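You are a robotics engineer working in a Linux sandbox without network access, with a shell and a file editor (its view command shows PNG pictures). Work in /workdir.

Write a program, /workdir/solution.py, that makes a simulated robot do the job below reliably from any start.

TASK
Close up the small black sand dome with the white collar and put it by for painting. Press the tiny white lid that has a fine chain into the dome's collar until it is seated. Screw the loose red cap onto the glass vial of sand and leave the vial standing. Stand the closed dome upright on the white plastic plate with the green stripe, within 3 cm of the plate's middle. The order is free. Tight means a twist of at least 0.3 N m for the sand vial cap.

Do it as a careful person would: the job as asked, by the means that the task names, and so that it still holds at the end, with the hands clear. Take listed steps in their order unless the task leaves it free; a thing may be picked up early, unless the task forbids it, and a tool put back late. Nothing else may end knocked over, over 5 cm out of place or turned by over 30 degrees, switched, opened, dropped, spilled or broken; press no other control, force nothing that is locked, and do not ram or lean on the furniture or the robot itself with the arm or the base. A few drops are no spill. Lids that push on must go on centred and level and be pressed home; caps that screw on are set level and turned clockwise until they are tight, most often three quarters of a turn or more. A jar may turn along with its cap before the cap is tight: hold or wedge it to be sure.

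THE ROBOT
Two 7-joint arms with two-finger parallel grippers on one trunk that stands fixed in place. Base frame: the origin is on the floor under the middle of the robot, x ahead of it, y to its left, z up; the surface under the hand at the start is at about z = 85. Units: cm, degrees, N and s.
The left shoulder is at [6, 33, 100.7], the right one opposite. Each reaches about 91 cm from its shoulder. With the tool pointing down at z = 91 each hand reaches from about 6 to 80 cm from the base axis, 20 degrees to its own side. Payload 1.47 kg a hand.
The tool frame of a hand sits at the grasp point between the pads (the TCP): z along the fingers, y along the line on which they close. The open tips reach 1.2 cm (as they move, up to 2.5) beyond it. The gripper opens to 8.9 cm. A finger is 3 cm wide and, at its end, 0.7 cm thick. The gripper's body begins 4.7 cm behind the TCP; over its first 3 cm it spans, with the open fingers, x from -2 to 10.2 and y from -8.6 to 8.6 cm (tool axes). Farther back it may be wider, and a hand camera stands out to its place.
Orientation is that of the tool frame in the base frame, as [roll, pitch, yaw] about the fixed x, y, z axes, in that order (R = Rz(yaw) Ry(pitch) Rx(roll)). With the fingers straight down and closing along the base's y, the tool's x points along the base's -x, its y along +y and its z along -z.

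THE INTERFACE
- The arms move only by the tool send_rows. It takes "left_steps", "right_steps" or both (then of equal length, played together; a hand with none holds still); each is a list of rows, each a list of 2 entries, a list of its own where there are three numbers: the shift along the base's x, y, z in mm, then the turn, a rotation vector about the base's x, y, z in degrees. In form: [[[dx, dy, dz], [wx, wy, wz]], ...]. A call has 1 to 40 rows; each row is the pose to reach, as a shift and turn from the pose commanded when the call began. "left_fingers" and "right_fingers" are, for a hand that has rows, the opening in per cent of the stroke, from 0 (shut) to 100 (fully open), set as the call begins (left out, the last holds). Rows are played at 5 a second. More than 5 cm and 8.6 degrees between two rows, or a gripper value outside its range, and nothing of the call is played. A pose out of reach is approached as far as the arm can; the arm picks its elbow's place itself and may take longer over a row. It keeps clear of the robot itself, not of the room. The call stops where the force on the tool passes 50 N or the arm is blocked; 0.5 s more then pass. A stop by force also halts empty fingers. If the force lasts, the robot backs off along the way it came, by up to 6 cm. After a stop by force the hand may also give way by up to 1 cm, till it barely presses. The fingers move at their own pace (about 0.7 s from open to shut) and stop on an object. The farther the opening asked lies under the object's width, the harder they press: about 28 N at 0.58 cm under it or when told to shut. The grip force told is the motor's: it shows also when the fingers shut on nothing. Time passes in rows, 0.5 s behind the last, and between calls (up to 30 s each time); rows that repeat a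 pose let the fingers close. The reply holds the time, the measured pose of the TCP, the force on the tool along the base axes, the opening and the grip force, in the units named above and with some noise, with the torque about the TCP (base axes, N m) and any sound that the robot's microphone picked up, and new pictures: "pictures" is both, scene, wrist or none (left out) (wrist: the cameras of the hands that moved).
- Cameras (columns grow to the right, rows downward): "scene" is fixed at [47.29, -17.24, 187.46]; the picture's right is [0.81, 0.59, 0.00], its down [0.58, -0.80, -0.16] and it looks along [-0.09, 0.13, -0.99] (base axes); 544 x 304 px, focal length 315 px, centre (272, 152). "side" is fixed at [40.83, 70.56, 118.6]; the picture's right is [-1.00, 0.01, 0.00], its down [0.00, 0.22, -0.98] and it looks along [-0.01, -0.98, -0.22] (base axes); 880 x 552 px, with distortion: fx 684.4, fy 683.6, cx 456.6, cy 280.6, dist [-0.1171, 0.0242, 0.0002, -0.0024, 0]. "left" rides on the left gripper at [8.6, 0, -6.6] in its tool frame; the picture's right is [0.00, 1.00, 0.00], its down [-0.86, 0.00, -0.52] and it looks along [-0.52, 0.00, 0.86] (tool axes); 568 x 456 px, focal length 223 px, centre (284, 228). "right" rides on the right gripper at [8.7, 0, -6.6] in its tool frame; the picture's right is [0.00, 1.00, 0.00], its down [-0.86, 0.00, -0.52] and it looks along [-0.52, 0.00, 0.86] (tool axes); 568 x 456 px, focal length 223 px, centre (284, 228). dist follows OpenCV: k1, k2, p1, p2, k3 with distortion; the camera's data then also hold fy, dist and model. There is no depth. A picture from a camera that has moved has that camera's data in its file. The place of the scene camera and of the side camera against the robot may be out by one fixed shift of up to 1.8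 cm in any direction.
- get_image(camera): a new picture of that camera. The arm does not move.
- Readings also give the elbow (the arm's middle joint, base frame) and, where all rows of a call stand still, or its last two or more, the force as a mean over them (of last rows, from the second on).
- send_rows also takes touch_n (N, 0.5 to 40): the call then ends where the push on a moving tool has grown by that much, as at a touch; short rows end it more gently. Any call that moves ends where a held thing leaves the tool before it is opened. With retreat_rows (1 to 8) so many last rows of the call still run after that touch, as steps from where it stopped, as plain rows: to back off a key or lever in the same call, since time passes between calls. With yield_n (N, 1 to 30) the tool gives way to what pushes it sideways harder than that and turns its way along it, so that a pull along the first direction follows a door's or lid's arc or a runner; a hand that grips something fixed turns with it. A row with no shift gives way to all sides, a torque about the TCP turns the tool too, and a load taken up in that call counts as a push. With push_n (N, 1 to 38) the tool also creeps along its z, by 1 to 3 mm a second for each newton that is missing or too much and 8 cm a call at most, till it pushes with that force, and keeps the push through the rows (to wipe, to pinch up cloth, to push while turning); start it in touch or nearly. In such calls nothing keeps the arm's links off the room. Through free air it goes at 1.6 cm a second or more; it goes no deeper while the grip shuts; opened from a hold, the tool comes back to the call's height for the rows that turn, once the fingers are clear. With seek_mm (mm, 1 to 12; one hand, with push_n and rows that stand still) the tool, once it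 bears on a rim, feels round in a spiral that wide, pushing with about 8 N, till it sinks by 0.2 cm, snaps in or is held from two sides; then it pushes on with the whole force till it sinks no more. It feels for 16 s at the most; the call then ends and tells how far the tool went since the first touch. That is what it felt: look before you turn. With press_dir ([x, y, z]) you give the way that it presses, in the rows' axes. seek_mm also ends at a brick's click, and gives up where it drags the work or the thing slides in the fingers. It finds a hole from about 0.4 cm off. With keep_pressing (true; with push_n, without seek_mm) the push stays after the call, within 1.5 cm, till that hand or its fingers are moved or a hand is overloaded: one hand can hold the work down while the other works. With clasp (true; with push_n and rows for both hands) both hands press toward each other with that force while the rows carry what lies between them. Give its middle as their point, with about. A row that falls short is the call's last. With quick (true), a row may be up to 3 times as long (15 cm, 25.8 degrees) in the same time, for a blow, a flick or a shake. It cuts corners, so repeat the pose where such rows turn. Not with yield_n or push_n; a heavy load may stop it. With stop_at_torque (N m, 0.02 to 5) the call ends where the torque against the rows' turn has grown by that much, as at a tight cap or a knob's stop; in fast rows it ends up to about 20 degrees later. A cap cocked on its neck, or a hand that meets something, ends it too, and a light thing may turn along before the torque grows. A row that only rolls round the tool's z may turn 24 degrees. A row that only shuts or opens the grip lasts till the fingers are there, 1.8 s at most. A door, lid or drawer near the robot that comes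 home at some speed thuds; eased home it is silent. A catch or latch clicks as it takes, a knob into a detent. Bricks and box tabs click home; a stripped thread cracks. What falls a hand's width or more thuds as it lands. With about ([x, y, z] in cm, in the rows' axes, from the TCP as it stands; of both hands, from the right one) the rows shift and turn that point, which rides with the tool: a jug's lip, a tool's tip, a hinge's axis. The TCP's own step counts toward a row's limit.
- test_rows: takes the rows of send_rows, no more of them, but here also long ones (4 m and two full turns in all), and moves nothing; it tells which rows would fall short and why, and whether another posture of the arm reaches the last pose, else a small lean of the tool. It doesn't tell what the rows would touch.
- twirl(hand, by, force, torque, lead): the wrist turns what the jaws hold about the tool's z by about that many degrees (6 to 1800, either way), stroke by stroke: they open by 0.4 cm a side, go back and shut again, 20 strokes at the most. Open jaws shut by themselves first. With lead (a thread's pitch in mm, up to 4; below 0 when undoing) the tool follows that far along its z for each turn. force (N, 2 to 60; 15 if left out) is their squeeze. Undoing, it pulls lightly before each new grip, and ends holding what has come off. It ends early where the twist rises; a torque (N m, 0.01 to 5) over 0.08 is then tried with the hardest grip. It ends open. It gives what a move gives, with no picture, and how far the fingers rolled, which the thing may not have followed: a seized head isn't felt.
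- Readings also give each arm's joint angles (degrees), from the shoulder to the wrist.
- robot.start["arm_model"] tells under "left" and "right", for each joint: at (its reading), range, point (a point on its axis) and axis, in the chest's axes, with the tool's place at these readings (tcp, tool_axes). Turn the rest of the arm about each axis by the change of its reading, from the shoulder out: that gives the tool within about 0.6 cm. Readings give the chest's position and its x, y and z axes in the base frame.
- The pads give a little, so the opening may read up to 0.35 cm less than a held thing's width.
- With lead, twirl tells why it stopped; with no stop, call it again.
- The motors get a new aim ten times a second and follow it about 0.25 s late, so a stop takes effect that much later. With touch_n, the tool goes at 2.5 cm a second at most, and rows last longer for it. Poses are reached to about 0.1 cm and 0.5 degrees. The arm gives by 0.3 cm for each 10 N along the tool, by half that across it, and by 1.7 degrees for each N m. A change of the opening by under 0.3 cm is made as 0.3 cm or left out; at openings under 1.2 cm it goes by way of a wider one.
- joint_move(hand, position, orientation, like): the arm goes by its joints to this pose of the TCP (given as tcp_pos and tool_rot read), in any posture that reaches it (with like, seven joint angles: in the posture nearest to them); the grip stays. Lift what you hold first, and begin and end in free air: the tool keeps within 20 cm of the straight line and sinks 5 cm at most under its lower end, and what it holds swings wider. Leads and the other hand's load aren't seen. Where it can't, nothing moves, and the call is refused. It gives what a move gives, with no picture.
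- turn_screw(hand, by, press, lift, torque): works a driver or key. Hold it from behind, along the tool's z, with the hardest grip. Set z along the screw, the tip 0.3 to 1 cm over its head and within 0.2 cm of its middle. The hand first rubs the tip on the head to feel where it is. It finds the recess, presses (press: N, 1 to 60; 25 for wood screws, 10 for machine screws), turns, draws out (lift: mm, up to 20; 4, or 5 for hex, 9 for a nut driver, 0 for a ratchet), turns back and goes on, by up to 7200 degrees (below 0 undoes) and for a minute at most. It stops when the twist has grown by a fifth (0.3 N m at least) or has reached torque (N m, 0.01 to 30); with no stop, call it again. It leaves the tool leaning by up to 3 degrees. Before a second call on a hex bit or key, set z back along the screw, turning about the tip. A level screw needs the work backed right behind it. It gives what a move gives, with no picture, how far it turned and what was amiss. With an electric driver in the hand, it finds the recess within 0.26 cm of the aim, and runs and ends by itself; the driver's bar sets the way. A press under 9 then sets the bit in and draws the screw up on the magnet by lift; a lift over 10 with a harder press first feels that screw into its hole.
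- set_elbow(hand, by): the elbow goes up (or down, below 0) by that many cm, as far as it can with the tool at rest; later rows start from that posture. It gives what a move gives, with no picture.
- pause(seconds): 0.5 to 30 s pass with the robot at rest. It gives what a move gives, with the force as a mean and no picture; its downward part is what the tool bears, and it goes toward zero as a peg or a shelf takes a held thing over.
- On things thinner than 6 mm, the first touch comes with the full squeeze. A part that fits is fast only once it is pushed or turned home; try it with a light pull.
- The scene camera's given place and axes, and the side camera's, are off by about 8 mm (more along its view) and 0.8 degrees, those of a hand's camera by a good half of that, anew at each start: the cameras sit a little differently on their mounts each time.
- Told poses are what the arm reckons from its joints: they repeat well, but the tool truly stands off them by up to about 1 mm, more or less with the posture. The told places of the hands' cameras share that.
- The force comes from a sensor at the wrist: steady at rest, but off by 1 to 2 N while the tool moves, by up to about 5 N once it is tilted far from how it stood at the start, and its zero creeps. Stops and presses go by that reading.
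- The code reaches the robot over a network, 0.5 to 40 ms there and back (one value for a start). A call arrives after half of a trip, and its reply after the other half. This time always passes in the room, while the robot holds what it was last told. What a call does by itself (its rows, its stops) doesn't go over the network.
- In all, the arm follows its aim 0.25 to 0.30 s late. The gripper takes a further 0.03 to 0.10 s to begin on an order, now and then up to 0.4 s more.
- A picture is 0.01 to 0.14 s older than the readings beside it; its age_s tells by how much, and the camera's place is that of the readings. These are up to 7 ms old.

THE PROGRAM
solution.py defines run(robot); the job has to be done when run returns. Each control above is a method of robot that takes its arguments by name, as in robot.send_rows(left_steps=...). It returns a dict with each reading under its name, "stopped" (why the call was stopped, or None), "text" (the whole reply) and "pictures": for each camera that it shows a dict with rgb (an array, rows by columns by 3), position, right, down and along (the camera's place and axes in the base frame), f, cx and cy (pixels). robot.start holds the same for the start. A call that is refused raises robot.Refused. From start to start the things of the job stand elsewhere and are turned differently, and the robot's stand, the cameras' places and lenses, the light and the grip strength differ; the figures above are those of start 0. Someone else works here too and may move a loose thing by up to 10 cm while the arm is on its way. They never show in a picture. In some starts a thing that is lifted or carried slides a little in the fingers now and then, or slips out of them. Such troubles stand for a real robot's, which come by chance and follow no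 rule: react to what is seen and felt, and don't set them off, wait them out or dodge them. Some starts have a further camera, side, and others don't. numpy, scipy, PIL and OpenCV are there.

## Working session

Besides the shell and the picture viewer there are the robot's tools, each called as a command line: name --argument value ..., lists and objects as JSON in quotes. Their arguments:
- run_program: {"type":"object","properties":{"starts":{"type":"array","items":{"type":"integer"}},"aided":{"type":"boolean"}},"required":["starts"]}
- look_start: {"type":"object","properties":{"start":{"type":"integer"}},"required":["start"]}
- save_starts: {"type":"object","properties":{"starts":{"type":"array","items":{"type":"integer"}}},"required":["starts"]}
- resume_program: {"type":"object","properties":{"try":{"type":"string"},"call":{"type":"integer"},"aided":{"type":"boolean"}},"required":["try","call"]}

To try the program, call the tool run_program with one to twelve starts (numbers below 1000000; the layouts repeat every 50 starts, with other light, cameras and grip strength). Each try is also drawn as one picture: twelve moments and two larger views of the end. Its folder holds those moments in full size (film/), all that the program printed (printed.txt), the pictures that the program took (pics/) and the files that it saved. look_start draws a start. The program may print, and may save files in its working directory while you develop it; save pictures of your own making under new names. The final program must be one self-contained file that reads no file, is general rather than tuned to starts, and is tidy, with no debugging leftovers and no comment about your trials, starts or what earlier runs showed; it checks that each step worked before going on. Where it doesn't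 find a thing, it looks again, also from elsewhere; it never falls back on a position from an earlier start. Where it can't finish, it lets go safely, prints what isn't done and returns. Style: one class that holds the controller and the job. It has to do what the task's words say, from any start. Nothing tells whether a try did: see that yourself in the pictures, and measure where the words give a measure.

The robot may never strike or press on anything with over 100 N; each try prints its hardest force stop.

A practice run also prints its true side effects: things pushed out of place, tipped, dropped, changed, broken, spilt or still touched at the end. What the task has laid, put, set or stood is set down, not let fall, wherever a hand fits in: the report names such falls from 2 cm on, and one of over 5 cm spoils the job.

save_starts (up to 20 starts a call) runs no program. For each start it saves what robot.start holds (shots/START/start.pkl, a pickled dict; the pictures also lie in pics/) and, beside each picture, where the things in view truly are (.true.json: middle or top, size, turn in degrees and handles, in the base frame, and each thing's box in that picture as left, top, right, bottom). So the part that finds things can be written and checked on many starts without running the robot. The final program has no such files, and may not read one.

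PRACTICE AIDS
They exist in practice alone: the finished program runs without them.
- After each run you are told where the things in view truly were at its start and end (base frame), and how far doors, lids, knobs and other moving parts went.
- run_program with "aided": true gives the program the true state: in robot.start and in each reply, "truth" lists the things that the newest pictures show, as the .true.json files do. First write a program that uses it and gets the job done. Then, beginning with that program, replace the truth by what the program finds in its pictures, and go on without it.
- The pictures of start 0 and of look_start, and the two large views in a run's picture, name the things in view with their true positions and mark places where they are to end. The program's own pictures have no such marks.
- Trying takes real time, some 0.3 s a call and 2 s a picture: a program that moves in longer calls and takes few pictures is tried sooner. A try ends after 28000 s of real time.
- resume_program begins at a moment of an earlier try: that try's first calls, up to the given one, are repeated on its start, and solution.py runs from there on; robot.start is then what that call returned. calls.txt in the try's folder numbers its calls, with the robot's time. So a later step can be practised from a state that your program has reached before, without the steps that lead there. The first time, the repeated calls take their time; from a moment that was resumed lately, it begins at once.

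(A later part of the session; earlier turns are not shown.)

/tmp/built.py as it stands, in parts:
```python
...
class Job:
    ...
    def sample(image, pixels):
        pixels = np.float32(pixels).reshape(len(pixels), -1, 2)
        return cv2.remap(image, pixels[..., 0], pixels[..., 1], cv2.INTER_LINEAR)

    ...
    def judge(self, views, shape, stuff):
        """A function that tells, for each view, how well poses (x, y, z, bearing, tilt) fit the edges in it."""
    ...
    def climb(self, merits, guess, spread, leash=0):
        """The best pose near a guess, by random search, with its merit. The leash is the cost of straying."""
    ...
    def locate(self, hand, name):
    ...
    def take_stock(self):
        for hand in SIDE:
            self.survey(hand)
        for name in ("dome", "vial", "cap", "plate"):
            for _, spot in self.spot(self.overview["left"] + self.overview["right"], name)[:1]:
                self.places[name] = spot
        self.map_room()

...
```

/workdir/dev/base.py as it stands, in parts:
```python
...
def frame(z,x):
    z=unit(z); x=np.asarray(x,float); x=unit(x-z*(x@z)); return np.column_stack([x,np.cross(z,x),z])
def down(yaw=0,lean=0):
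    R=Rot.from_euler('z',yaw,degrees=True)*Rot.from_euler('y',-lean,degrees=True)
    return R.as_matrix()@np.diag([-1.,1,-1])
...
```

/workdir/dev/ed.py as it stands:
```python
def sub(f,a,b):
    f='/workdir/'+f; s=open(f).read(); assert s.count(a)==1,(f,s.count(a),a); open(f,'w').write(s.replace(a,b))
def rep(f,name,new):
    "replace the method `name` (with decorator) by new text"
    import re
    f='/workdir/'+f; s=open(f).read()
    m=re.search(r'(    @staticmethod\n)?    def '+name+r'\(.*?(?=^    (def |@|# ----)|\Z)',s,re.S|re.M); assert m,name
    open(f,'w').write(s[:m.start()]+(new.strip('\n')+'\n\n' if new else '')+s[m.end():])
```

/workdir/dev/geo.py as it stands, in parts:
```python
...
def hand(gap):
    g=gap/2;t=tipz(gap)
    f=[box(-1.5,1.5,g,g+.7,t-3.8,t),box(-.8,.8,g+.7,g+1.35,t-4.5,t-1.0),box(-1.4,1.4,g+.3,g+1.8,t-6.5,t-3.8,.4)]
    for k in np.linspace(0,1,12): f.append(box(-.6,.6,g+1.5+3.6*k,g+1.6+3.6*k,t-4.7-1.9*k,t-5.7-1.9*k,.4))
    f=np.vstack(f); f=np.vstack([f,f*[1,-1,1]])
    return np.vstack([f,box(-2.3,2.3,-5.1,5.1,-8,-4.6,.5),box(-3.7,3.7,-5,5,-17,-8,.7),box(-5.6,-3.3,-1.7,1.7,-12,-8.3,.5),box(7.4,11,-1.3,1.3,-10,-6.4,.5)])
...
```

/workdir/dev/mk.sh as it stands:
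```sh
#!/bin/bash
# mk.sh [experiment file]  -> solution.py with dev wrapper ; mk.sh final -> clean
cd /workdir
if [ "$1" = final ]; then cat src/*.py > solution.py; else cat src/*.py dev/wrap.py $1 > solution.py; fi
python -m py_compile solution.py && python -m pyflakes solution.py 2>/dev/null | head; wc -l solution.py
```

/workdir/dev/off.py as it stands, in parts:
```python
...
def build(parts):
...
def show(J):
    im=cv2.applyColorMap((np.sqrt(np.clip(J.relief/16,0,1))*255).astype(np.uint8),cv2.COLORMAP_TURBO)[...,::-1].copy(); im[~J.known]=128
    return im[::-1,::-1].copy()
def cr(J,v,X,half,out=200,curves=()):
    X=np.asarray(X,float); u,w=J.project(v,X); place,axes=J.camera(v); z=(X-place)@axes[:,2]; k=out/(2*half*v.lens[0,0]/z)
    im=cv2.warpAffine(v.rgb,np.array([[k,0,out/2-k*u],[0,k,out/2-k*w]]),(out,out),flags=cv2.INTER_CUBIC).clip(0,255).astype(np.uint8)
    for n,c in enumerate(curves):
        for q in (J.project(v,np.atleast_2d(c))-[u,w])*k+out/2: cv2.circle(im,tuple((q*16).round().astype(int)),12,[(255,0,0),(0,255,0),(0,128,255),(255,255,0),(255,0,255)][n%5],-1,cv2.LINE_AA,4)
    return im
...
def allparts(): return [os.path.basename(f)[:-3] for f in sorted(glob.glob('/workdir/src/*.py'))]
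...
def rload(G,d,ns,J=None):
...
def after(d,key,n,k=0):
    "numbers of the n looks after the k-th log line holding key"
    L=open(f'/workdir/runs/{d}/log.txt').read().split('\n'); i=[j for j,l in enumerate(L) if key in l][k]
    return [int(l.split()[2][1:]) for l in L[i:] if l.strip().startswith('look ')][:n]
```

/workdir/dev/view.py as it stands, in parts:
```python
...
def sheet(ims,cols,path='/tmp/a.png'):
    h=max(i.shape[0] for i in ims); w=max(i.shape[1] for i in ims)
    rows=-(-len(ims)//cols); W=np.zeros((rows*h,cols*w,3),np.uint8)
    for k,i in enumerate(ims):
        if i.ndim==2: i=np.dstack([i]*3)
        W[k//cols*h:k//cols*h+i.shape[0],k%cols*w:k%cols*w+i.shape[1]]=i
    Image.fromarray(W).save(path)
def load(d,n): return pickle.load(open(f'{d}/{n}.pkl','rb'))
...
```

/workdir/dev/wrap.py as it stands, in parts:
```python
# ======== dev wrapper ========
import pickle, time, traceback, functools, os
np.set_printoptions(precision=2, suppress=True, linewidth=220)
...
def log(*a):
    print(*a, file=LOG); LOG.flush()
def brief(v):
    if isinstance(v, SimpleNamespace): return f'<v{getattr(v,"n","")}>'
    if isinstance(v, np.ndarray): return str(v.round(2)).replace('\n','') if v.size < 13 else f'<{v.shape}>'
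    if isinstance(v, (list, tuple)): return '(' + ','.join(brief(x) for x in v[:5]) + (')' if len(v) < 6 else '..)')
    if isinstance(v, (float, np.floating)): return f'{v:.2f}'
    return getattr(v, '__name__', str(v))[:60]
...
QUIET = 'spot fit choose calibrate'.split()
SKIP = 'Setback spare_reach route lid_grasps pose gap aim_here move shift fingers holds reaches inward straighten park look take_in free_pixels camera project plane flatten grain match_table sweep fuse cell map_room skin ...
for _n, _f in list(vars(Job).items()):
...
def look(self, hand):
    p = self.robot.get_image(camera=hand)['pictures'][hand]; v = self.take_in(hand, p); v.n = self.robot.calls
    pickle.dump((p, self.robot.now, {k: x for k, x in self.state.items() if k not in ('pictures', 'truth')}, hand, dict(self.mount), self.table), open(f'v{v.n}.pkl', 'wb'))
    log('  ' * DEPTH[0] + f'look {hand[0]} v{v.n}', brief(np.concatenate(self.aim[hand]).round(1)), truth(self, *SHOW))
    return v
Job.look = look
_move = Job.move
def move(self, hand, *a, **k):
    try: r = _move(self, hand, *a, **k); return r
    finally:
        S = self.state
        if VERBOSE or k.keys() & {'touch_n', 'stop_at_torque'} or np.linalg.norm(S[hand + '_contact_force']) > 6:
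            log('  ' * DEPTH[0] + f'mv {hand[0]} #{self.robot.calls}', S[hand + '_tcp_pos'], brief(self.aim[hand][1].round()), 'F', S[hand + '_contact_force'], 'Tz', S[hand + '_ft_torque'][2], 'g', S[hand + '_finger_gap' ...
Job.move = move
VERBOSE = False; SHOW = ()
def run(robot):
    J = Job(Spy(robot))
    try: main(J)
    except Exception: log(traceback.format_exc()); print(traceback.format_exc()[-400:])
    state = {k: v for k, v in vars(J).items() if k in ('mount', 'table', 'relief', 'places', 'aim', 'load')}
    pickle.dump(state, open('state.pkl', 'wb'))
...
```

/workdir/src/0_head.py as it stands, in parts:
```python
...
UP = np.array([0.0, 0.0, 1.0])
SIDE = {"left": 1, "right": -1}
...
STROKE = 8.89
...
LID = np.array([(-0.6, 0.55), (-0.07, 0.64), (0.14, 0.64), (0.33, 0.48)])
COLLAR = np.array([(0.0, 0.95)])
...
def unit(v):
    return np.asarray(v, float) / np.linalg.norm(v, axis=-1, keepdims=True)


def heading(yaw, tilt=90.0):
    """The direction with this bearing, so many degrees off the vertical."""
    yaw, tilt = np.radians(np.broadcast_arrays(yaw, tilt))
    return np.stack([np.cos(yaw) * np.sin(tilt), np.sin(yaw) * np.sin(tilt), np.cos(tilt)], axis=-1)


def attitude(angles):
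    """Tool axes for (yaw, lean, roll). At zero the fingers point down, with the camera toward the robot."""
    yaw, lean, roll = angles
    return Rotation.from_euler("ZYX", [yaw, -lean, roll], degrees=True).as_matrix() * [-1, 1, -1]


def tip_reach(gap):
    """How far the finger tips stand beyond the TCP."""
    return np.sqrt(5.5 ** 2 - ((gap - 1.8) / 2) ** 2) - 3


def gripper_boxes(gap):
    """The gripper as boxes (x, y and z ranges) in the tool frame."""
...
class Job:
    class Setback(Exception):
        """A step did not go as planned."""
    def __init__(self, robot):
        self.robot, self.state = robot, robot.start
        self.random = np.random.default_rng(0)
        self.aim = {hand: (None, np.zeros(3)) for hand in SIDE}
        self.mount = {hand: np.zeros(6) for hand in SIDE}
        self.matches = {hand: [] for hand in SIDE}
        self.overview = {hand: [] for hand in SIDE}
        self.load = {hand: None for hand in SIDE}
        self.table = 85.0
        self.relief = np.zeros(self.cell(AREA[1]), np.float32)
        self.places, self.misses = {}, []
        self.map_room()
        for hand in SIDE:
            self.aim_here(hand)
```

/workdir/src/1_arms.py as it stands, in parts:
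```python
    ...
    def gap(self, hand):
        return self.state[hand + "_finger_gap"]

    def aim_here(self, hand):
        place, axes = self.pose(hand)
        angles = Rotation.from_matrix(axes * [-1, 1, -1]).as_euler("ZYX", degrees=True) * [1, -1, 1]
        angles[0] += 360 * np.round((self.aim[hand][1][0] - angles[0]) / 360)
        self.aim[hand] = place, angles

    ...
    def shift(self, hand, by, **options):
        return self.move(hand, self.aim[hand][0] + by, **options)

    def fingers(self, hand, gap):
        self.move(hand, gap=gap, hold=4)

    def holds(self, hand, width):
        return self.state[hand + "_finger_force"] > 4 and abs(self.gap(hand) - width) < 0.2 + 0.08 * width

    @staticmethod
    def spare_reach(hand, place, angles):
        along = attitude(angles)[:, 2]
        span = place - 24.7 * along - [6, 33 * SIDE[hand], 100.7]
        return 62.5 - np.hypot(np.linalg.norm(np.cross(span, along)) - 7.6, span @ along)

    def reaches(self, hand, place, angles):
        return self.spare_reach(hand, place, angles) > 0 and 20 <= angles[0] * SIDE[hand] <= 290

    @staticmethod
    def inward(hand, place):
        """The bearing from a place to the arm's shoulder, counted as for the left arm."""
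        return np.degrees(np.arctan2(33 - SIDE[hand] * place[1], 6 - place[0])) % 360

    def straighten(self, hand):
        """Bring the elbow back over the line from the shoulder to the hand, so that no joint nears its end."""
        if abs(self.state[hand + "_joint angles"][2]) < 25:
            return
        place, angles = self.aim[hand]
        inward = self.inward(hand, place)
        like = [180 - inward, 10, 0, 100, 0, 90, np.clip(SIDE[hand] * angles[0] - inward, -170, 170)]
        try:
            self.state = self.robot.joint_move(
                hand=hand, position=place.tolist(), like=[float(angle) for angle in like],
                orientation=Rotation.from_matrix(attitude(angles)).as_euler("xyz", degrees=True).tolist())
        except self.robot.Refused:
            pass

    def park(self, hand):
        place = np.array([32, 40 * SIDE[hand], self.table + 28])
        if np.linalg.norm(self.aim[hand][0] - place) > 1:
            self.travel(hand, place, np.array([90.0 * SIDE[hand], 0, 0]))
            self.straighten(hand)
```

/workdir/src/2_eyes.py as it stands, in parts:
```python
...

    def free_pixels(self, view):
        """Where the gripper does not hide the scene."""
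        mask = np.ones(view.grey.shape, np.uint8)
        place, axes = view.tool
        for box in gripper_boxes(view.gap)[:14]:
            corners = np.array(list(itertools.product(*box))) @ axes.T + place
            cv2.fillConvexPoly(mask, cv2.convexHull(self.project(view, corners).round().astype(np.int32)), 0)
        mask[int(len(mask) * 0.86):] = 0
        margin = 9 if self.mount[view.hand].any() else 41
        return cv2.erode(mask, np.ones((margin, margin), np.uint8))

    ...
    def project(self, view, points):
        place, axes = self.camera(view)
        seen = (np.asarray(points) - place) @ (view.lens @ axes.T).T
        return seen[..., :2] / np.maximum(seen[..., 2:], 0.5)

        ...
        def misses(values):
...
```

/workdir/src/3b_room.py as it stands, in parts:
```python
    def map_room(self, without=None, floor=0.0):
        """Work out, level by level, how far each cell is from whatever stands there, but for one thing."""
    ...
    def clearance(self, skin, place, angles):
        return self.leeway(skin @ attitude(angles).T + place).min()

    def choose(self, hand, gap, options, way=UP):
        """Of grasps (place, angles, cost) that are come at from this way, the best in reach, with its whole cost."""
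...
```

```bash
cd /workdir/dev; python - <<'E'
from ed import *
rep('src/1_arms.py','move','''
    @staticmethod
    def line(start, goal, step=4.0, turn=8.0):
        """Poses (place and angles in one) that lead straight from start to goal."""
        count = int(max(np.linalg.norm(goal[:3] - start[:3]) / step, np.linalg.norm(goal[3:] - start[3:]) / turn)) + 1
        return np.linspace(start, goal, count + 1)[1:]

    def follow(self, hand, way, gap=None, hold=1, **options):
        """Go along poses. Returns whether a touch or twist that was asked for ended the move."""
        way = np.vstack([way] + [way[-1]] * hold)
        if gap is not None:
            options[hand + "_fingers"] = float(np.clip(100 * gap / STROKE, 0, 100))
        most = 20 if np.ptp(way[:, 3:], axis=0).sum() > 150 else 40
        for part in np.split(way, range(most, len(way), most)):
            base, back = self.aim[hand][0], attitude(self.aim[hand][1]).T
            rows = [[(10 * (pose[:3] - base)).tolist(),
                     Rotation.from_matrix(attitude(pose[3:]) @ back).as_rotvec(degrees=True).tolist()] for pose in part]
            self.state = self.robot.send_rows(**{hand + "_steps": rows}, **options)
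            self.aim[hand] = part[-1, :3], part[-1, 3:]
            stopped = self.state["stopped"]
            if stopped:
                self.aim_here(hand)
                if "left the tool" in stopped or not options.keys() & {"touch_n", "stop_at_torque"}:
                    raise self.Setback(stopped)
                return True
        place, axes = self.pose(hand)
        twist = Rotation.from_matrix(axes @ attitude(way[-1, 3:]).T).magnitude()
        if np.linalg.norm(place - way[-1, :3]) > 1.2 or twist > 0.1:
            self.aim_here(hand)
            raise self.Setback(f"the {hand} hand fell short")
        return False

    def move(self, hand, place=None, angles=None, step=4.0, turn=8.0, **options):
        start = np.concatenate(self.aim[hand])
        goal = np.concatenate([start[:3] if place is None else place, start[3:] if angles is None else angles])
        return self.follow(hand, self.line(start, goal, step, turn), **options)
''')
rep('src/3b_room.py','route','''
    def route(self, hand, start, goal, z, step):
        """Poses up to z, across and down. The tool swings round only while it hangs down, and stays in reach."""
        ends = [np.concatenate([end[:2], [max(end[2], z)], end[3:]]) for end in (start, goal)]
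        swing = [np.concatenate([part * ends[1][:3] + (1 - part) * ends[0][:3], end[3:4], np.clip(end[4:], -20, 20)])
                 for part, end in ((0.3, start), (0.7, goal)) if abs(goal[3] - start[3]) > 40]
        corners = [start, ends[0], *swing, ends[1], goal]
        way = np.vstack([self.line(*pair, step) for pair in itertools.pairwise(corners)])
        for pose in way[:-1]:
            pose[:3] += heading(SIDE[hand] * self.inward(hand, pose)) * max(0, -self.spare_reach(hand, pose[:3], pose[3:]))
        return way
''')
rep('src/3b_room.py','travel','''
    def travel(self, hand, place, angles, gap=None, step=3.5):
        """Go to a pose through free air, no higher than the things on the way demand."""
        skin = self.skin(gripper_boxes(max(self.gap(hand), gap or 0)))
        if self.load[hand] is not None:
            skin = np.vstack([skin, self.load[hand]])
        start, goal = np.concatenate(self.aim[hand]), np.concatenate([place, angles])
        for z in np.arange(min(start[2], goal[2], self.table + 28), self.table + 29):
            way = self.route(hand, start, goal, z, step)
            level = [pose for pose in self.route(hand, start, goal, z, 1.5) if pose[2] > z - 0.01]
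            room = [self.clearance(skin, pose[:3] - UP, pose[3:]) for pose in level]
            if min(room) > min(1.5, room[0] - 0.1, room[-1] - 0.1) > 0:
                break
        self.follow(hand, way, gap)
        if abs(self.state[hand + "_joint angles"][2]) > 40:
            self.state = self.robot.set_elbow(hand=hand, by=25)
''')
sub('src/2_eyes.py','''    def free_pixels(self, view):''','''    def free_pixels(self, view, margin=4):''')
sub('src/2_eyes.py','''        margin = 9 if self.mount[view.hand].any() else 41
        return cv2.erode(mask, np.ones((margin, margin), np.uint8))''','''        return cv2.erode(mask, None, iterations=margin if self.mount[view.hand].any() else 20)''')
sub('src/0_head.py','''        self.places, self.misses = {}, []
''','''        self.drift = {hand: np.zeros(3) for hand in SIDE}
        self.places, self.misses = {}, []
        self.threaded = False
''')
sub('dev/wrap.py',"'Setback spare","'Setback line follow upright carry spare")
sub('dev/wrap.py',"_move = Job.move","_move = Job.follow")
sub('dev/wrap.py',"Job.move = move","Job.follow = move")
E
cat > ../src/7_lid.py <<'E'
    # ---- the lid ----

    def lid_grasps(self, lid, spots, mismatch):
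        """Grasps across the lid's flange that have it at these spots of the tool, and its axis near the fingers'."""
        for yaw, spot in itertools.product(range(20, 290, 3), spots):
            ahead, aside, up = heading(lid[3] - yaw, lid[4])
            slope, skew = np.degrees([np.arctan2(ahead, up), np.arcsin(aside)])
            for lean in {np.clip(-slope, -62, 40), *(range(-40, 21, 20) if mismatch > 30 else ())}:
                if abs(skew) < 19 and abs(slope + lean) < mismatch:
                    angles = np.array([yaw, lean, 0.0])
                    yield lid[:3] - attitude(angles) @ spot, angles, 0.04 * skew ** 2 + abs(slope + lean) / 20

    def grip_lid(self, lid, place, angles):
        """Come down on the lid and close the fingers on it. Returns its flange and its axis in the tool frame."""
        self.misses.append((place, angles))
        if self.move("left", place + 0.4 * UP, angles, step=0.4, touch_n=3):
            raise self.Setback("something is in the way of the lid")
        if self.move("left", place - 0.3 * UP, step=0.1, touch_n=2):
            self.shift("left", 0.03 * UP)
        self.fingers("left", 1.2)
        if not self.holds("left", 1.4):
            raise self.Setback("the fingers missed the lid")
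        self.misses.pop()
        place, axes = self.pose("left")
        return (lid[:3] - place) @ axes * [1, 0, 1], heading(lid[3], lid[4]) @ axes

    def take_lid(self):
        """Lift the lid with the fingers along its axis. Returns its flange and its axis in the tool frame."""
        lid = self.locate("left", "lid")
        self.map_room("lid", floor=lid[2] - 0.7 - self.table)
        place, angles, cost = self.choose("left", 2.0, self.lid_grasps(lid, [(-0.95, 0, tip_reach(2.0) - 0.42)], 22))
        self.travel("left", place + 4 * UP, angles, 2.0)
        flange, axis = self.grip_lid(lid, place, angles)
        self.load["left"] = flange - np.outer(range(4), axis)
        self.shift("left", 4.5 * UP, step=0.5)
        return flange, axis

    @staticmethod
    def upright(axis):
        """The angles of the left tool that stand this axis of its frame upright."""
        return np.array([LID_YAW, -np.degrees(np.arcsin(axis[0])), np.degrees(np.arctan2(axis[1], -axis[2]))])

    def post_watcher(self, collar):
        """Bring the right camera to look at the collar from the side."""
        options = []
        for bearing, slope in itertools.product(range(-110, -49, 10), (60, 52, 44)):
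            angles = np.array([bearing - 90, 0, 5 - slope])
            place = collar + UP + 13 * heading(bearing, slope) - attitude(angles) @ [8.6, 0, -6.6]
            options.append((place, angles, (60 - slope) / 4 + abs(bearing + 60) / 30))
        self.travel("right", *self.choose("right", 0, options)[:2], 0)

    def watch(self, collar=None):
        """A picture from each hand. Given the collar's place, both cameras are first brought to agree on it."""
        views = [self.look(hand) for hand in SIDE]
        for view in views:
            view.free = self.free_pixels(view, 1)
            if collar is not None:
                found, merit = self.climb(self.judge([view], COLLAR, "white"), np.append(collar, [0, 0]),
                                          np.array([0.15, 0.15, 0.15, 0, 0]), [0.2, 0.2, 0.2, 0, 0])
                if merit < 0.3:
                    raise self.Setback("the dome is not where it was")
                self.drift[view.hand] = collar - found[:3]
            view.told = view.told[0] + self.drift[view.hand], view.told[1]
        return views

    def find_held_lid(self, views, flange, axis):
        """Correct the flange's place and the lid's axis in the tool frame by what the views show."""
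        place, axes = self.pose("left")
        x, y, z = axes @ axis
        guess = np.append(place + axes @ flange, np.degrees([np.arctan2(y, x), np.arccos(z)]))
        lid, merit = self.climb(self.judge(views, LID, None), guess, np.array([0.15, 0.15, 0.15, 120, 8]), [0.1, 0.1, 0.1, 0, 0])
        return (lid[:3] - place) @ axes, heading(lid[3], lid[4]) @ axes

    def find_bar(self, views, guess):
        """The middle of the bar at the chain's end, and the way to its lower end."""
        images = []
        for view in views:
            plain = np.log(cv2.medianBlur(np.uint8(view.rgb), 9) + np.float32(12))
            thin = cv2.GaussianBlur(np.linalg.norm(view.log - plain, axis=2), (0, 0), 0.7)
            images.append(np.where(view.free, thin / (thin + 0.25), np.float32(0.25)))
        marks = np.append(np.linspace(-0.85, 0.85, 12), [-1.35, -1.2, 1.2, 1.35])

        def merits(poses):
            points = poses[:, None, :3] + heading(poses[:, 3], poses[:, 4])[:, None] * marks[:, None]
            seen = np.array([self.sample(image, self.project(view, points)) for view, image in zip(views, images)])
            halves = seen[..., :12].reshape(len(views), -1, 2, 6).mean(3)
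            return (halves.min(2) + halves.mean(2)) / 2 - 0.4 * seen[..., 12:].mean(2)

        found = [self.climb(merits, np.append(guess, [bearing, 115]), np.array([0.12, 0.12, 0.12, 30, 30]), [0.3, 0.3, 0.3, 0, 0])
                 for bearing in range(0, 360, 60)]
        bar, merit = max(found, key=lambda fitted: fitted[1])
        along = heading(bar[3], bar[4])
        return bar[:3], along * -np.sign(along[2]), merit

E
cat > /tmp/x.py <<'E'
SHOW=('lid','toggle')
def main(J):
    J.take_stock()
    collar=J.locate('left','dome')[:3]
    flange,axis=J.take_lid()
    J.post_watcher(collar)
    def to(off,z,**k): J.move('left',collar+UP*(3.2+z)+off-attitude(a)@flange,a,**k)
    a=J.upright(axis)
    J.travel('left',collar+UP*(3.2+2.2)-attitude(a)@flange,a,step=2)
    flange,axis=J.find_held_lid(J.watch(collar),flange,axis); log('drift',J.drift)
    a=J.upright(axis); to(0,2.2,hold=10)
    V=J.watch(); flange,axis=J.find_held_lid(V,flange,axis)
    c,d,m=J.find_bar(V,collar+2.2*UP)
    for k in range(2):
        u=unit(d*[1,1,0])
        to(u*2.0,1.2,step=.5); to(u*2.0,-1.4,step=.2,hold=3); J.watch()
        to(u*2.0,1.2,step=.6,hold=0); to(0,2.2,step=.8)
        c,d,m=J.find_bar(J.watch(),collar+2.2*UP)
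        if d[2]<-.75: break
    J.move('left',hold=10)
    c,d,m=J.find_bar(J.watch(),collar+2.2*UP)
    u=-.95*d*[1,1,0]
    to(u,1.2,step=.4); J.watch()
    to(u,-.95*d[2]-.45,step=.2,hold=0); to(0,-.4,step=.2); J.watch()
    to(0,-1.9,step=.2); J.watch()
E
./mk.sh /tmp/x.py
```

```text
828 solution.py
```

```bash
cd /workdir/dev; python - <<'E'
from ed import *
sub('src/0_head.py','PLATE = ','LID_YAW = 280\nPLATE = ')
E
./mk.sh /tmp/x.py
```

```text
829 solution.py
```

run_program --starts '[0,3,5,14]' --aided true

```text
start 0: the program ran to its end; ended at 178 s after 86 calls; force stops 0; side effects: sand dome/cap is still touched; picture: runs/031_start0/film.png
truly, at the start (base frame, cm): sand dome middle [36.9, 5.0, 87.2], turned -89.0 degrees; sand vial middle [33.6, -18.5, 88.3], turned 174.0 degrees; styrene plate middle [45.9, -35.5, 85.2], turned 99.0 degrees; sand vial cap middle [51.0, -23.0, 85.5], turned -90.0 degrees; brass wire offcut middle [56.0, -3.5, 85.2], turned -88.0 degrees; fine paint brush middle [59.9, -27.3, 85.3], turned 82.0 degrees; pin vice middle [56.7, -15.3, 85.4], turned 84.0 degrees; soft dusting brush middle [64.5, -29.0, 85.5], turned 96.0 degrees; sanding block middle [61.0, -45.0, 86.5], turned -82.0 degrees; engine black jar lid middle [70.0, -18.0, 88.8], turned -90.0 degrees; ruled memo pad middle [64.7, 13.5, 85.2], turned -128.0 degrees
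truly, at the end (base frame, cm): sand dome middle [36.9, 5.0, 87.2], turned -89.0 degrees; sand vial middle [33.6, -18.5, 88.3], turned 174.0 degrees; styrene plate middle [45.9, -35.5, 85.2], turned 99.0 degrees; chained dome lid middle [37.0, 5.0, 90.4], turned -114.0 degrees; lid chain toggle middle [35.8, 4.0, 89.3], turned to -76.2 degrees (shut 0.0, open 110.0); brass wire offcut middle [56.0, -3.5, 85.2], turned -88.0 degrees; sand vial cap middle [51.0, -23.0, 85.5], turned -90.0 degrees; pin vice middle [56.7, -15.3, 85.4], turned 84.0 degrees; ruled memo pad middle [64.7, 13.5, 85.2], turned -128.0 degrees; red marking pen middle [63.7, 22.6, 85.3], turned 136.0 degrees; steam dome middle [69.5, 10.6, 89.4], turned -124.0 degrees; needle file middle [56.7, 33.5, 85.1], turned -86.0 degrees; small parts bag middle [67.4, 21.4, 85.2]; fine paint brush middle [59.9, -27.3, 85.3], turned 82.0 degrees; glue cap middle [72.2, 18.7, 92.0], turned -78.0 degrees; glue bottle middle [72.2, 18.7, 89.1], turned -78.0 degrees
truly, parts that move: lid chain toggle turns from 0 (shut) to 110 (open) degrees: -9.2 at the start, -76.2 to 8.9 on the way, -76.2 at the end; parts box lid turns from 0 (shut) to 105 (open) degrees: -0 at the start, -0 to -0 on the way, -0 at the end; smokebox door turns from 0 (shut) to 100 (open) degrees: 0 at the start, 0 to 0 on the way, 0 at the end; locomotive bell turns from 0 (shut) to 50 (open) degrees: 0 at the start, 0 to 0 on the way, 0 at the end; leading wheels turns from 0 (shut) to 360 (open) degrees: -0 at the start, -0 to -0 on the way, -0 at the end; first lid chain link turns from 0 (shut) to 110 (open) degrees: -40.2 at the start, -40.2 to -33.4 on the way, -33.4 at the end; second lid chain link turns from 0 (shut) to 110 (open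) degrees: 0 at the start, -0.4 to 0 on the way, -0.4 at the end

start 3: the program ran to its end; ended at 178 s after 87 calls; force stops 0; side effects: sand dome/cap is still touched; picture: runs/031_start3/film.png
truly, at the start (base frame, cm): sand dome middle [52.6, 8.5, 87.2], turned 170.0 degrees; sand vial middle [38.4, 4.2, 88.3], turned 139.0 degrees; styrene plate middle [40.7, -6.3, 85.2], turned 110.0 degrees; brass wire offcut middle [61.0, 6.5, 85.2], turned -88.0 degrees; sand vial cap middle [56.0, -13.0, 85.5], turned -90.0 degrees; pin vice middle [61.7, -5.3, 85.4], turned 84.0 degrees; ruled memo pad middle [69.7, 23.5, 85.2], turned -128.0 degrees; fine paint brush middle [65.0, -17.3, 85.3], turned 82.0 degrees; steam dome middle [74.4, 20.6, 89.4], turned -124.0 degrees
truly, at the end (base frame, cm): sand dome middle [52.6, 8.5, 87.2], turned 170.0 degrees; sand vial middle [38.4, 4.2, 88.3], turned 139.0 degrees; styrene plate middle [40.7, -6.3, 85.2], turned 110.0 degrees; chained dome lid middle [52.5, 8.5, 90.3], turned -113.0 degrees; lid chain toggle middle [52.5, 8.3, 87.4], turned to 105.0 degrees (shut 0.0, open 110.0); brass wire offcut middle [61.0, 6.5, 85.2], turned -88.0 degrees; sand vial cap middle [56.0, -13.0, 85.5], turned -90.0 degrees; pin vice middle [61.7, -5.3, 85.4], turned 84.0 degrees; ruled memo pad middle [69.7, 23.5, 85.2], turned -128.0 degrees; steam dome middle [74.5, 20.6, 89.4], turned -124.0 degrees; fine paint brush middle [65.0, -17.3, 85.3], turned 82.0 degrees; engine black jar lid middle [75.0, -8.0, 88.8], turned -90.0 degrees; red marking pen middle [68.7, 32.6, 85.3], turned 136.0 degrees; engine black paint jar middle [75.0, -8.0, 87.0], turned -90.0 degrees; soft dusting brush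 middle [69.5, -19.0, 85.5], turned 96.0 degrees; small parts bag middle [72.4, 31.4, 85.2]
truly, parts that move: lid chain toggle turns from 0 (shut) to 110 (open) degrees: -9.2 at the start, -33.1 to 105 on the way, 105 at the end; locomotive bell turns from 0 (shut) to 50 (open) degrees: 0 at the start, 0 to 0 on the way, 0 at the end; smokebox door turns from 0 (shut) to 100 (open) degrees: 0 at the start, 0 to 0 on the way, 0 at the end; parts box lid turns from 0 (shut) to 105 (open) degrees: -0 at the start, -0 to -0 on the way, -0 at the end; first lid chain link turns from 0 (shut) to 110 (open) degrees: -46.7 at the start, -47.3 to -39.6 on the way, -45.4 at the end; second lid chain link turns from 0 (shut) to 110 (open) degrees: -0 at the start, -0.9 to -0 on the way, 0 at the end

start 5: the program ran to its end; ended at 131 s after 47 calls; force stops 0; side effects: none; picture: runs/031_start5/film.png
truly, at the start (base frame, cm): sand dome middle [57.2, -5.8, 87.2], turned 63.0 degrees; sand vial middle [51.2, -13.2, 88.3], turned -29.0 degrees; styrene plate middle [44.3, -27.5, 85.2], turned -175.0 degrees; sand vial cap middle [56.0, -23.0, 85.5], turned -90.0 degrees; pin vice middle [61.7, -15.3, 85.4], turned 84.0 degrees; fine paint brush middle [64.9, -27.4, 85.3], turned 82.0 degrees
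truly, at the end (base frame, cm): sand dome middle [57.2, -5.8, 87.2], turned 63.0 degrees; sand vial middle [51.2, -13.2, 88.3], turned -29.0 degrees; styrene plate middle [44.3, -27.5, 85.2], turned -175.0 degrees; glue cap middle [77.2, 18.7, 92.0], turned -78.0 degrees; glue bottle middle [77.2, 18.7, 89.1], turned -78.0 degrees; chained dome lid middle [72.3, 15.8, 86.1], turned -46.0 degrees; lid chain toggle middle [72.8, 15.3, 85.6], turned to 11.3 degrees (shut 0.0, open 110.0); steam dome middle [74.5, 10.6, 89.4], turned -124.0 degrees; small parts bag middle [72.4, 21.4, 85.2]; cement brush cap middle [80.6, 13.7, 88.3], turned -94.0 degrees; ruled memo pad middle [69.7, 13.5, 85.2], turned -128.0 degrees; red marking pen middle [68.7, 22.6, 85.3], turned 136.0 degrees; cement bottle middle [80.6, 13.7, 86.9], turned -94.0 degrees; talc pot middle [83.8, 21.6, 91.8], turned -75.0 degrees; talc pot cap middle [83.8, 21.6, 93.6], turned -75.0 degrees; resin bell casting middle [82.8, 16.1, 85.8], turned -90.0 degrees
truly, parts that move: lid chain toggle turns from 0 (shut) to 110 (open) degrees: -9.2 at the start, -9.8 to 27.9 on the way, 11.3 at the end; smokebox door turns from 0 (shut) to 100 (open) degrees: 0 at the start, 0 to 0 on the way, 0 at the end; leading wheels turns from 0 (shut) to 360 (open) degrees: -0 at the start, -0 to -0 on the way, -0 at the end; parts box lid turns from 0 (shut) to 105 (open) degrees: -0 at the start, -0 to -0 on the way, -0 at the end
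vel
    self.follow(hand, way, gap)
    ~~~~~~~~~~~^^^^^^^^^^^^^^^^
  File "solution.py", line 791, in move
    try: r = _move(self, hand, *a, **k); return r
             ~~~~~^^^^^^^^^^^^^^^^^^^^^
  File "solution.py", line 128, in follow
    raise self.Setback(stopped)
<run_path>.Job.Setback: stopped in row 14 (left hand): the held thing left the tool; the commanded pose is now the measured one

start 14: the program ran to its end; ended at 141 s after 52 calls; force stops 0; side effects: sand dome/cap is still touched; picture: runs/031_start14/film.png
truly, at the start (base frame, cm): sand dome middle [31.0, 1.3, 87.2], turned -70.0 degrees; sand vial middle [34.0, -19.1, 88.3], turned 54.0 degrees; styrene plate middle [36.2, -12.1, 85.2], turned -3.0 degrees; sand vial cap middle [46.0, -23.0, 85.5], turned -90.0 degrees; brass wire offcut middle [51.0, -3.5, 85.2], turned -88.0 degrees; pin vice middle [51.7, -15.3, 85.4], turned 84.0 degrees; fine paint brush middle [54.9, -27.3, 85.3], turned 82.0 degrees; soft dusting brush middle [59.5, -29.0, 85.5], turned 96.0 degrees; ruled memo pad middle [59.7, 13.5, 85.2], turned -128.0 degrees; steam dome middle [64.4, 10.6, 89.4], turned -124.0 degrees; engine black jar lid middle [65.0, -18.0, 88.8], turned -90.0 degrees; lid chain toggle middle [61.9, 15.4, 85.6], turned to -9.2 degrees (shut 0.0, open 110.0); sanding block middle [56.0, -45.0, 86.5], turned -82.0 degrees; red marking pen middle [58.7, 22.6, 85.3], turned 136.0 degrees; chained dome lid middle [63.6, 16.3, 86.0], turned 19.0 degrees; engine black paint jar middle [65.0, -18.0, 87.0], turned -90.0 degrees
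truly, at the end (base frame, cm): sand dome middle [31.0, 1.3, 87.2], turned -70.0 degrees; sand vial middle [34.0, -19.1, 88.3], turned 54.0 degrees; styrene plate middle [36.2, -12.1, 85.2], turned -3.0 degrees; chained dome lid middle [63.5, 16.3, 90.6], turned 22.0 degrees; glue cap middle [67.2, 18.7, 92.0], turned -78.0 degrees; lid chain toggle middle [63.6, 15.4, 88.2], turned to 3.7 degrees (shut 0.0, open 110.0); glue bottle middle [67.2, 18.7, 89.1], turned -78.0 degrees; small parts bag middle [62.4, 21.4, 85.2]; steam dome middle [64.5, 10.6, 89.4], turned -124.0 degrees; cement brush cap middle [70.6, 13.7, 88.3], turned -94.0 degrees; ruled memo pad middle [59.7, 13.5, 85.2], turned -128.0 degrees; red marking pen middle [58.7, 22.6, 85.3], turned 136.0 degrees; cement bottle middle [70.6, 13.7, 86.9], turned -94.0 degrees; talc pot middle [73.8, 21.6, 91.8], turned -75.0 degrees; talc pot cap middle [73.8, 21.6, 93.6], turned -75.0 degrees; resin bell casting middle [72.8, 16.1, 85.8], turned -90.0 degrees
truly, parts that move: lid chain toggle turns from 0 (shut) to 110 (open) degrees: -9.2 at the start, -10.2 to 17.1 on the way, 3.7 at the end; parts box lid turns from 0 (shut) to 105 (open) degrees: -0 at the start, -0 to -0 on the way, -0 at the end; smokebox door turns from 0 (shut) to 100 (open) degrees: 0 at the start, 0 to 0 on the way, 0 at the end; leading wheels turns from 0 (shut) to 360 (open) degrees: -0 at the start, -0 to -0 on the way, -0 at the end; first driving wheels turns from 0 (shut) to 360 (open) degrees: -0 at the start, -0 to -0 on the way, -0 at the end
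^^^^^^^^^^^^^^^^^
  File "solution.py", line 418, in travel
    self.follow(hand, way, gap)
    ~~~~~~~~~~~^^^^^^^^^^^^^^^^
  File "solution.py", line 791, in move
    try: r = _move(self, hand, *a, **k); return r
             ~~~~~^^^^^^^^^^^^^^^^^^^^^
  File "solution.py", line 134, in follow
    raise self.Setback(f"the {hand} hand fell short")
<run_path>.Job.Setback: the right hand fell short
```

```bash
cd /workdir/runs; for s in 0 3 5 14; do echo == $s; sed -n '/<fit.*lid/,/Traceback/p' 031_start$s/log.txt | grep -v "^ *>\|inspect\|locate\|look r" | sed 's/ axis=.*//' | cut -c1-160 | head -32; done; tail -5 031_start5/calls.txt | cut -c1-600
```

```text
== 0
      <fit((<v34>,<v36>,<v39>,<v41>),lid,[68.6 16.4]) = ([68.51 16.54 86.16 88.6  76.  ],0.30) (1.0s)
  <choose(left,2.00,lid_grasps) = ([68.1  17.87 87.97],[107. -62.   0.],22.06) (0.0s)
       set_elbow [ -34   36   40  102   56   46 -116] [ -29   34   34  102   61   49 -118] [24.8, 40.21, 122.59] 0.8999999999999915
    mv l #44 [68.11, 17.84, 88.34] [107. -62.   0.] F [1.6, 0.4, 2.8] Tz -0.23 g 1.96 0.0  
    mv l #45 [68.1, 17.86, 87.91] [107. -62.   0.] F [1.7, 0.4, 3.1] Tz -0.24 g 1.96 0.0 stop 
  <grip_lid = ([-0.89 -0.    2.05],[-0.22 -0.31 -0.93]) (0.0s)
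<take_lid = ([-0.89 -0.    2.05],[-0.22 -0.31 -0.93]) (8.7s)
  <choose(right,0,(([26.79  2.48 93.07],[-200    0  -55],1.67),([26.94  2.89 93.86],[-200    0  -47],3.67),([27.12  3.39 94.58],[-200    0  -39],5.67),([27.39  
  look l v53 [ 37.3   6.4  96.5 280.   12.7 -18.4] [lid [36.9, 5.1, 94.5] tilt=4] [toggle [36.8, 4.8, 91.6]
<watch = (<v53>,<v54>) (0.1s)
<find_held_lid = ([-0.87 -0.02  2.04],[-0.29 -0.36 -0.89]) (0.2s)
drift {'left': array([0.01, 0.01, 0.01]), 'right': array([ 0.04, -0.07,  0.14])}
  look l v56 [ 37.4   6.5  96.3 280.   17.  -22.3] [lid [36.9, 5.1, 94.5] tilt=7] [toggle [36.8, 4.8, 91.6]
<watch = (<v56>,<v57>) (0.0s)
<find_held_lid = ([-0.82 -0.08  2.03],[-0.28 -0.38 -0.88]) (0.1s)
<find_bar = ([36.77  4.93 91.75],[ 0.94  0.16 -0.29],0.66) (0.1s)
  look l v60 [ 39.4   6.8  92.7 280.   17.  -22.3] [lid [38.9, 5.3, 90.9] tilt=10] [toggle [39.0, 5.0, 88.1]
<watch = (<v60>,<v61>) (0.0s)
  look l v64 [ 37.5   6.5  96.3 280.   17.  -22.3] [lid [37.0, 5.0, 94.4] tilt=10] [toggle [37.0, 4.5, 91.6]
<watch = (<v64>,<v65>) (0.0s)
<find_bar = ([36.77  4.68 91.67],[ 0.77  0.36 -0.52],0.56) (0.1s)
  look l v68 [ 39.3   7.3  92.7 280.   17.  -22.3] [lid [38.8, 5.8, 90.9] tilt=10] [toggle [39.0, 5.5, 88.2]
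<watch = (<v68>,<v69>) (0.0s)
  look l v72 [ 37.5   6.5  96.3 280.   17.  -22.3] [lid [36.9, 5.0, 94.5] tilt=10] [toggle [36.7, 4.6, 91.6]
<watch = (<v72>,<v73>) (0.0s)
<find_bar = ([36.76  4.85 91.76],[ 0.67  0.5  -0.55],0.56) (0.1s)
  look l v75 [ 37.5   6.5  96.3 280.   17.  -22.3] [lid [36.9, 5.0, 94.5] tilt=10] [toggle [36.8, 4.7, 91.6]
<watch = (<v75>,<v76>) (0.0s)
<find_bar = ([36.76  4.91 91.79],[ 0.71  0.49 -0.5 ],0.58) (0.1s)
  look l v78 [ 36.8   6.   95.3 280.   17.  -22.3] [lid [36.3, 4.5, 93.5] tilt=10] [toggle [36.1, 4.2, 90.6]
<watch = (<v78>,<v79>) (0.0s)
  look l v82 [ 37.5   6.5  93.7 280.   17.  -22.3] [lid [37.0, 5.0, 91.9] tilt=10] [toggle [36.0, 4.2, 89.4]
== 3
      <fit((<v36>,<v38>,<v40>,<v42>),lid,[73.6 26.4]) = ([73.53 26.56 86.18 90.37 76.  ],0.44) (1.0s)
  <choose(left,2.00,lid_grasps) = ([73.27 27.92 88.  ],[101. -62.   0.],15.28) (0.0s)
       set_elbow [ -44   58   51   77   25   60 -103] [ -31   49   28   75   45   68 -112] [28.89, 43.8, 116.28] 1.1999999999999886
    mv l #45 [73.28, 27.93, 88.4] [101. -62.   0.] F [0.8, -2.8, 1.0] Tz -0.02 g 1.98 0.0  
    mv l #46 [73.3, 27.94, 87.92] [101. -62.  -0.] F [0.9, -2.4, 1.5] Tz -0.05 g 1.98 0.0 stop 
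  <grip_lid = ([-0.87  0.    2.06],[-0.23 -0.18 -0.96]) (0.0s)
<take_lid = ([-0.87  0.    2.06],[-0.23 -0.18 -0.96]) (8.1s)
  <choose(right,0,(([42.49  6.04 93.09],[-200    0  -55],1.67),([42.63  6.44 93.88],[-200    0  -47],3.67),([42.82  6.95 94.6 ],[-200    0  -39],5.67),([43.08  
  look l v54 [ 52.7  10.   96.5 280.   13.6 -10.6] [lid [52.6, 8.6, 94.6] tilt=8] [toggle [52.7, 8.4, 91.5]
<watch = (<v54>,<v55>) (0.1s)
<find_held_lid = ([-0.89  0.06  1.97],[-0.25 -0.2  -0.95]) (0.1s)
drift {'left': array([-0.  ,  0.21,  0.19]), 'right': array([ 0.11, -0.15,  0.18])}
  look l v57 [ 52.7  10.   96.4 280.   14.4 -11.7] [lid [52.5, 8.6, 94.5] tilt=8] [toggle [52.5, 8.4, 91.4]
<watch = (<v57>,<v58>) (0.0s)
<find_held_lid = ([-0.85  0.06  1.94],[-0.23 -0.24 -0.94]) (0.1s)
<find_bar = ([52.43  8.48 91.77],[-0.35  0.92 -0.19],0.59) (0.1s)
  look l v61 [ 52.   11.8  92.8 280.   14.4 -11.7] [lid [51.8, 10.4, 90.8] tilt=8] [toggle [51.7, 10.5, 87.9]
<watch = (<v61>,<v62>) (0.0s)
  look l v65 [ 52.7   9.9  96.4 280.   14.4 -11.7] [lid [52.5, 8.6, 94.4] tilt=8] [toggle [52.5, 8.3, 91.4]
<watch = (<v65>,<v66>) (0.0s)
<find_bar = ([52.44  8.43 91.58],[-0.35  0.92 -0.16],0.58) (0.1s)
  look l v69 [ 52.   11.8  92.8 280.   14.4 -11.7] [lid [51.8, 10.4, 90.8] tilt=8] [toggle [51.7, 10.5, 87.9]
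<watch = (<v69>,<v70>) (0.0s)
  look l v73 [ 52.7   9.9  96.4 280.   14.4 -11.7] [lid [52.5, 8.5, 94.4] tilt=8] [toggle [52.6, 8.3, 91.4]
<watch = (<v73>,<v74>) (0.0s)
<find_bar = ([52.36  8.79 91.65],[ 0.41 -0.9  -0.17],0.60) (0.1s)
  look l v76 [ 52.7   9.9  96.4 280.   14.4 -11.7] [lid [52.5, 8.5, 94.4] tilt=8] [toggle [52.5, 8.3, 91.4]
<watch = (<v76>,<v77>) (0.0s)
<find_bar = ([52.32  8.65 91.69],[ 0.37 -0.93 -0.07],0.60) (0.1s)
  look l v79 [ 52.3  10.8  95.4 280.   14.4 -11.7] [lid [52.2, 9.4, 93.4] tilt=8] [toggle [52.0, 9.2, 90.4]
<watch = (<v79>,<v80>) (0.0s)
  look l v83 [ 52.7   9.9  93.8 280.   14.4 -11.7] [lid [52.5, 8.5, 91.8] tilt=8] [toggle [52.5, 8.4, 89.0]
== 5
      <fit((<v33>,<v35>,<v37>,<v39>),lid,[73.6 16.2]) = ([73.51 16.4  86.1  88.15 76.  ],0.36) (0.9s)
  <choose(left,2.00,lid_grasps) = ([73.1  17.73 87.91],[107. -62.   0.],28.43) (0.0s)
       set_elbow [ -32   47   43   89   44   45 -107] [ -22   42   28   88   57   52 -113] [28.21, 39.3, 119.49] 1.0999999999999943
    mv l #42 [73.09, 17.76, 88.38] [107. -62.   0.] F [1.8, 2.0, 2.9] Tz -0.25 g 1.96 0.0  
    mv l #43 [73.09, 17.77, 87.9] [107. -62.   0.] F [1.8, 2.1, 3.6] Tz -0.26 g 1.96 0.0 stop 
  <grip_lid = ([-0.92 -0.    2.14],[-0.22 -0.31 -0.92]) (0.0s)
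<take_lid = ([-0.92 -0.    2.14],[-0.22 -0.31 -0.92]) (8.4s)
  <choose(right,0,(([47.08 -8.4  93.07],[-200    0  -55],1.67),([47.23 -7.99 93.85],[-200    0  -47],3.67),([47.42 -7.48 94.57],[-200    0  -39],5.67),([ 47.68 
      STOP 47 stopped in row 14 (left hand): the held thing left the tool; the commanded pose is now the measured one
  !post_watcher Setback('stopped in row 14 (left hand): the held thing left the tool; the commanded pose is now the measured one') #47
Traceback (most recent call last):
== 14
      <fit((<v36>,<v38>,<v41>,<v44>),lid,[63.6 16.2]) = ([63.5  16.46 85.96 87.47 76.  ],0.35) (0.9s)
  <choose(left,2.00,lid_grasps) = ([63.1  17.79 87.77],[107. -62.   0.],45.47) (0.0s)
    mv l #46 [63.11, 17.75, 88.14] [107. -62.   0.] F [-0.3, -0.1, -0.3] Tz 0.05 g 1.96 0.0  
    mv l #47 [63.1, 17.75, 87.88] [107. -62.  -0.] F [-0.2, 0.0, 0.1] Tz 0.02 g 1.96 0.1 stop 
  <grip_lid = ([-1.07 -0.    2.09],[-0.21 -0.33 -0.92]) (0.0s)
<take_lid = ([-1.07 -0.    2.09],[-0.21 -0.33 -0.92]) (8.1s)
  <choose(right,0,(([20.88 -1.32 93.01],[-200    0  -55],1.67),([21.03 -0.92 93.8 ],[-200    0  -47],3.67),([21.22 -0.41 94.52],[-200    0  -39],5.67),([21.48 -
  !post_watcher Setback('the right hand fell short') #52
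Traceback (most recent call last):
43 121.0 s send_rows
44 122.0 s send_rows
45 123.9 s send_rows
46 126.7 s send_rows
47 130.9 s send_rows
```

```bash
cd /workdir/dev; cat > t.py <<'E'
from off import *
import re
G=build(allparts())
ims=[]
for s in (0,3):
  d=f'031_start{s}'; ns=after(d,'>post_watcher',30); J,V=rload(G,d,ns); c=J.places['dome'][:3]+[0,0,1.5]
  V=V[2:]
  L=[v for v in V if v.hand=='left']; Rr=[v for v in V if v.hand=='right']
  for W in (L,Rr):
    row=[cr(J,v,c,3.3,170) for v in W][:9]; row=[np.rot90(r,3 if W is Rr else 0).copy() for r in row]
    ims+=row+[row[0]*0]*(9-len(row))
sheet(ims,9)
E
python t.py
```

```text
(no output)
```

View /tmp/a.png

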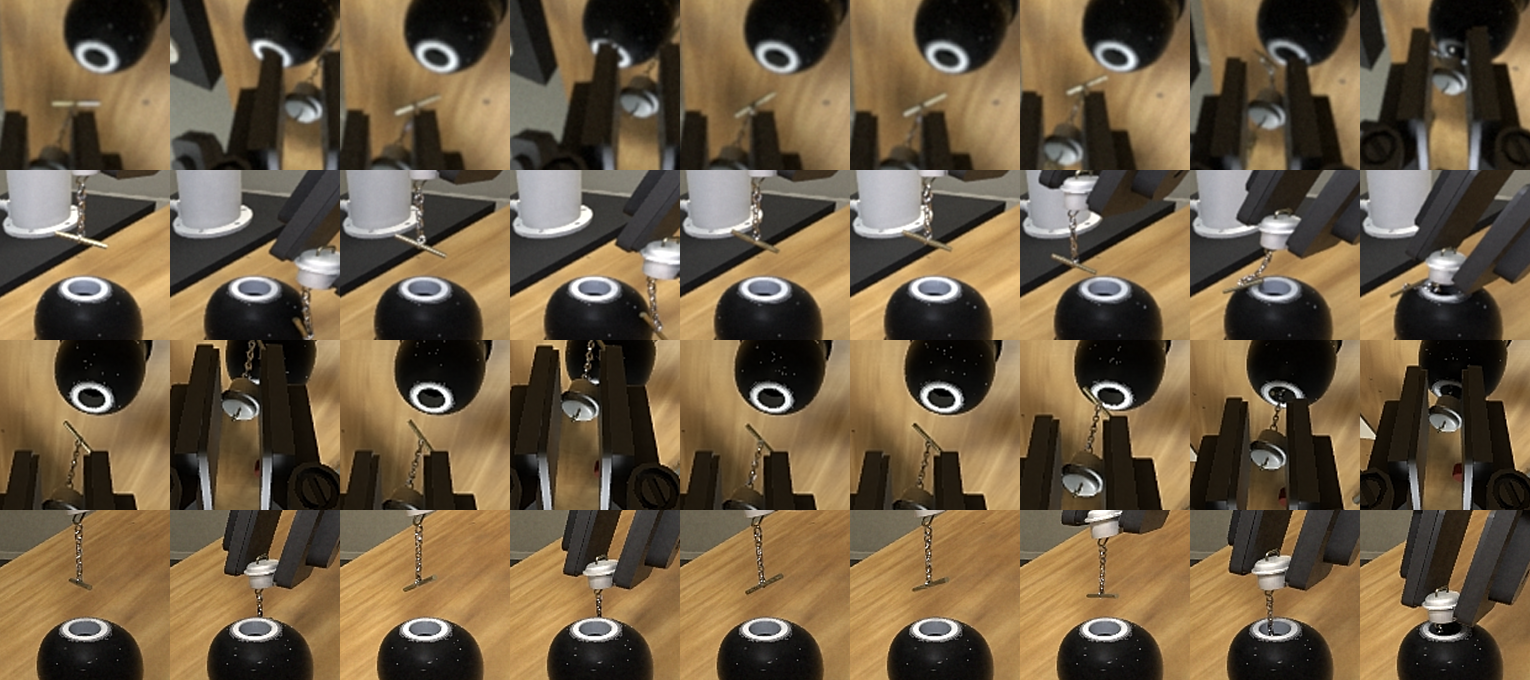

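```bash
cd /workdir/dev; python - <<'E'
from ed import *
sub('src/7_lid.py','[(-0.95, 0, tip_reach(2.0) - 0.42)]','[(-1.05, 0, tip_reach(2.0) - 0.6)]')
sub('dev/wrap.py',"if VERBOSE or k.keys()","if VERBOSE or sys.exc_info()[0] or k.keys()")
sub('dev/wrap.py',"if VERBOSE else '')","if VERBOSE or sys.exc_info()[0] else '', brief(a[0][-1].round(1)) if sys.exc_info()[0] else '', S['text'][:200] if sys.exc_info()[0] else '')")
sub('dev/wrap.py',"import pickle,","import sys, pickle,")
sub('dev/wrap.py',"print(traceback.format_exc()[-400:])","print(traceback.format_exc().splitlines()[-1][:150])")
sub('dev/wrap.py',"return '(' + ','.join(brief(x) for x in v[:5]) + (')' if len(v) < 6 else '..)')","return '(' + ','.join(brief(x) for x in v[:4]) + (')' if len(v) < 5 else '..)') if len(v) < 15 else f'<{len(v)}>'")
E
cat > /tmp/x.py <<'E'
SHOW=('toggle',)
def main(J):
    J.take_stock()
    collar=J.locate('left','dome')[:3]
    flange,axis=J.take_lid()
    J.post_watcher(collar)
    a=J.upright(axis)
    def to(off,z,**k): J.move('left',collar+UP*(3.2+z)+off-attitude(a)@flange,a,**k)
    J.travel('left',collar+UP*(3.2+2.2)-attitude(a)@flange,a,step=2)
    J.watch(collar)
    for cc,lat in ((.45,0),(.3,0),(.6,0),(.75,0),(.45,.2),(.4,0),(.5,-.15)):
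        to(0,1.8,step=.3,hold=25)
        c,d,m=J.find_bar(J.watch(),collar+1.8*UP); e=c-collar-1.8*UP
        u=-unit(d*[1,1,0]); w=np.cross(UP,u)
        to(u*cc+w*lat-e,1.8,step=.2,hold=0)
        to(u*cc+w*lat-e,.3,step=.15,hold=5); J.watch()
        to(u*cc+w*lat-e,-.2,step=.04,hold=5); V=J.watch()
        log('RES',cc,lat,d,e,np.array(J.robot.T['lid chain toggle']['centre'])-collar)
E
./mk.sh /tmp/x.py
```

```text
822 solution.py
```

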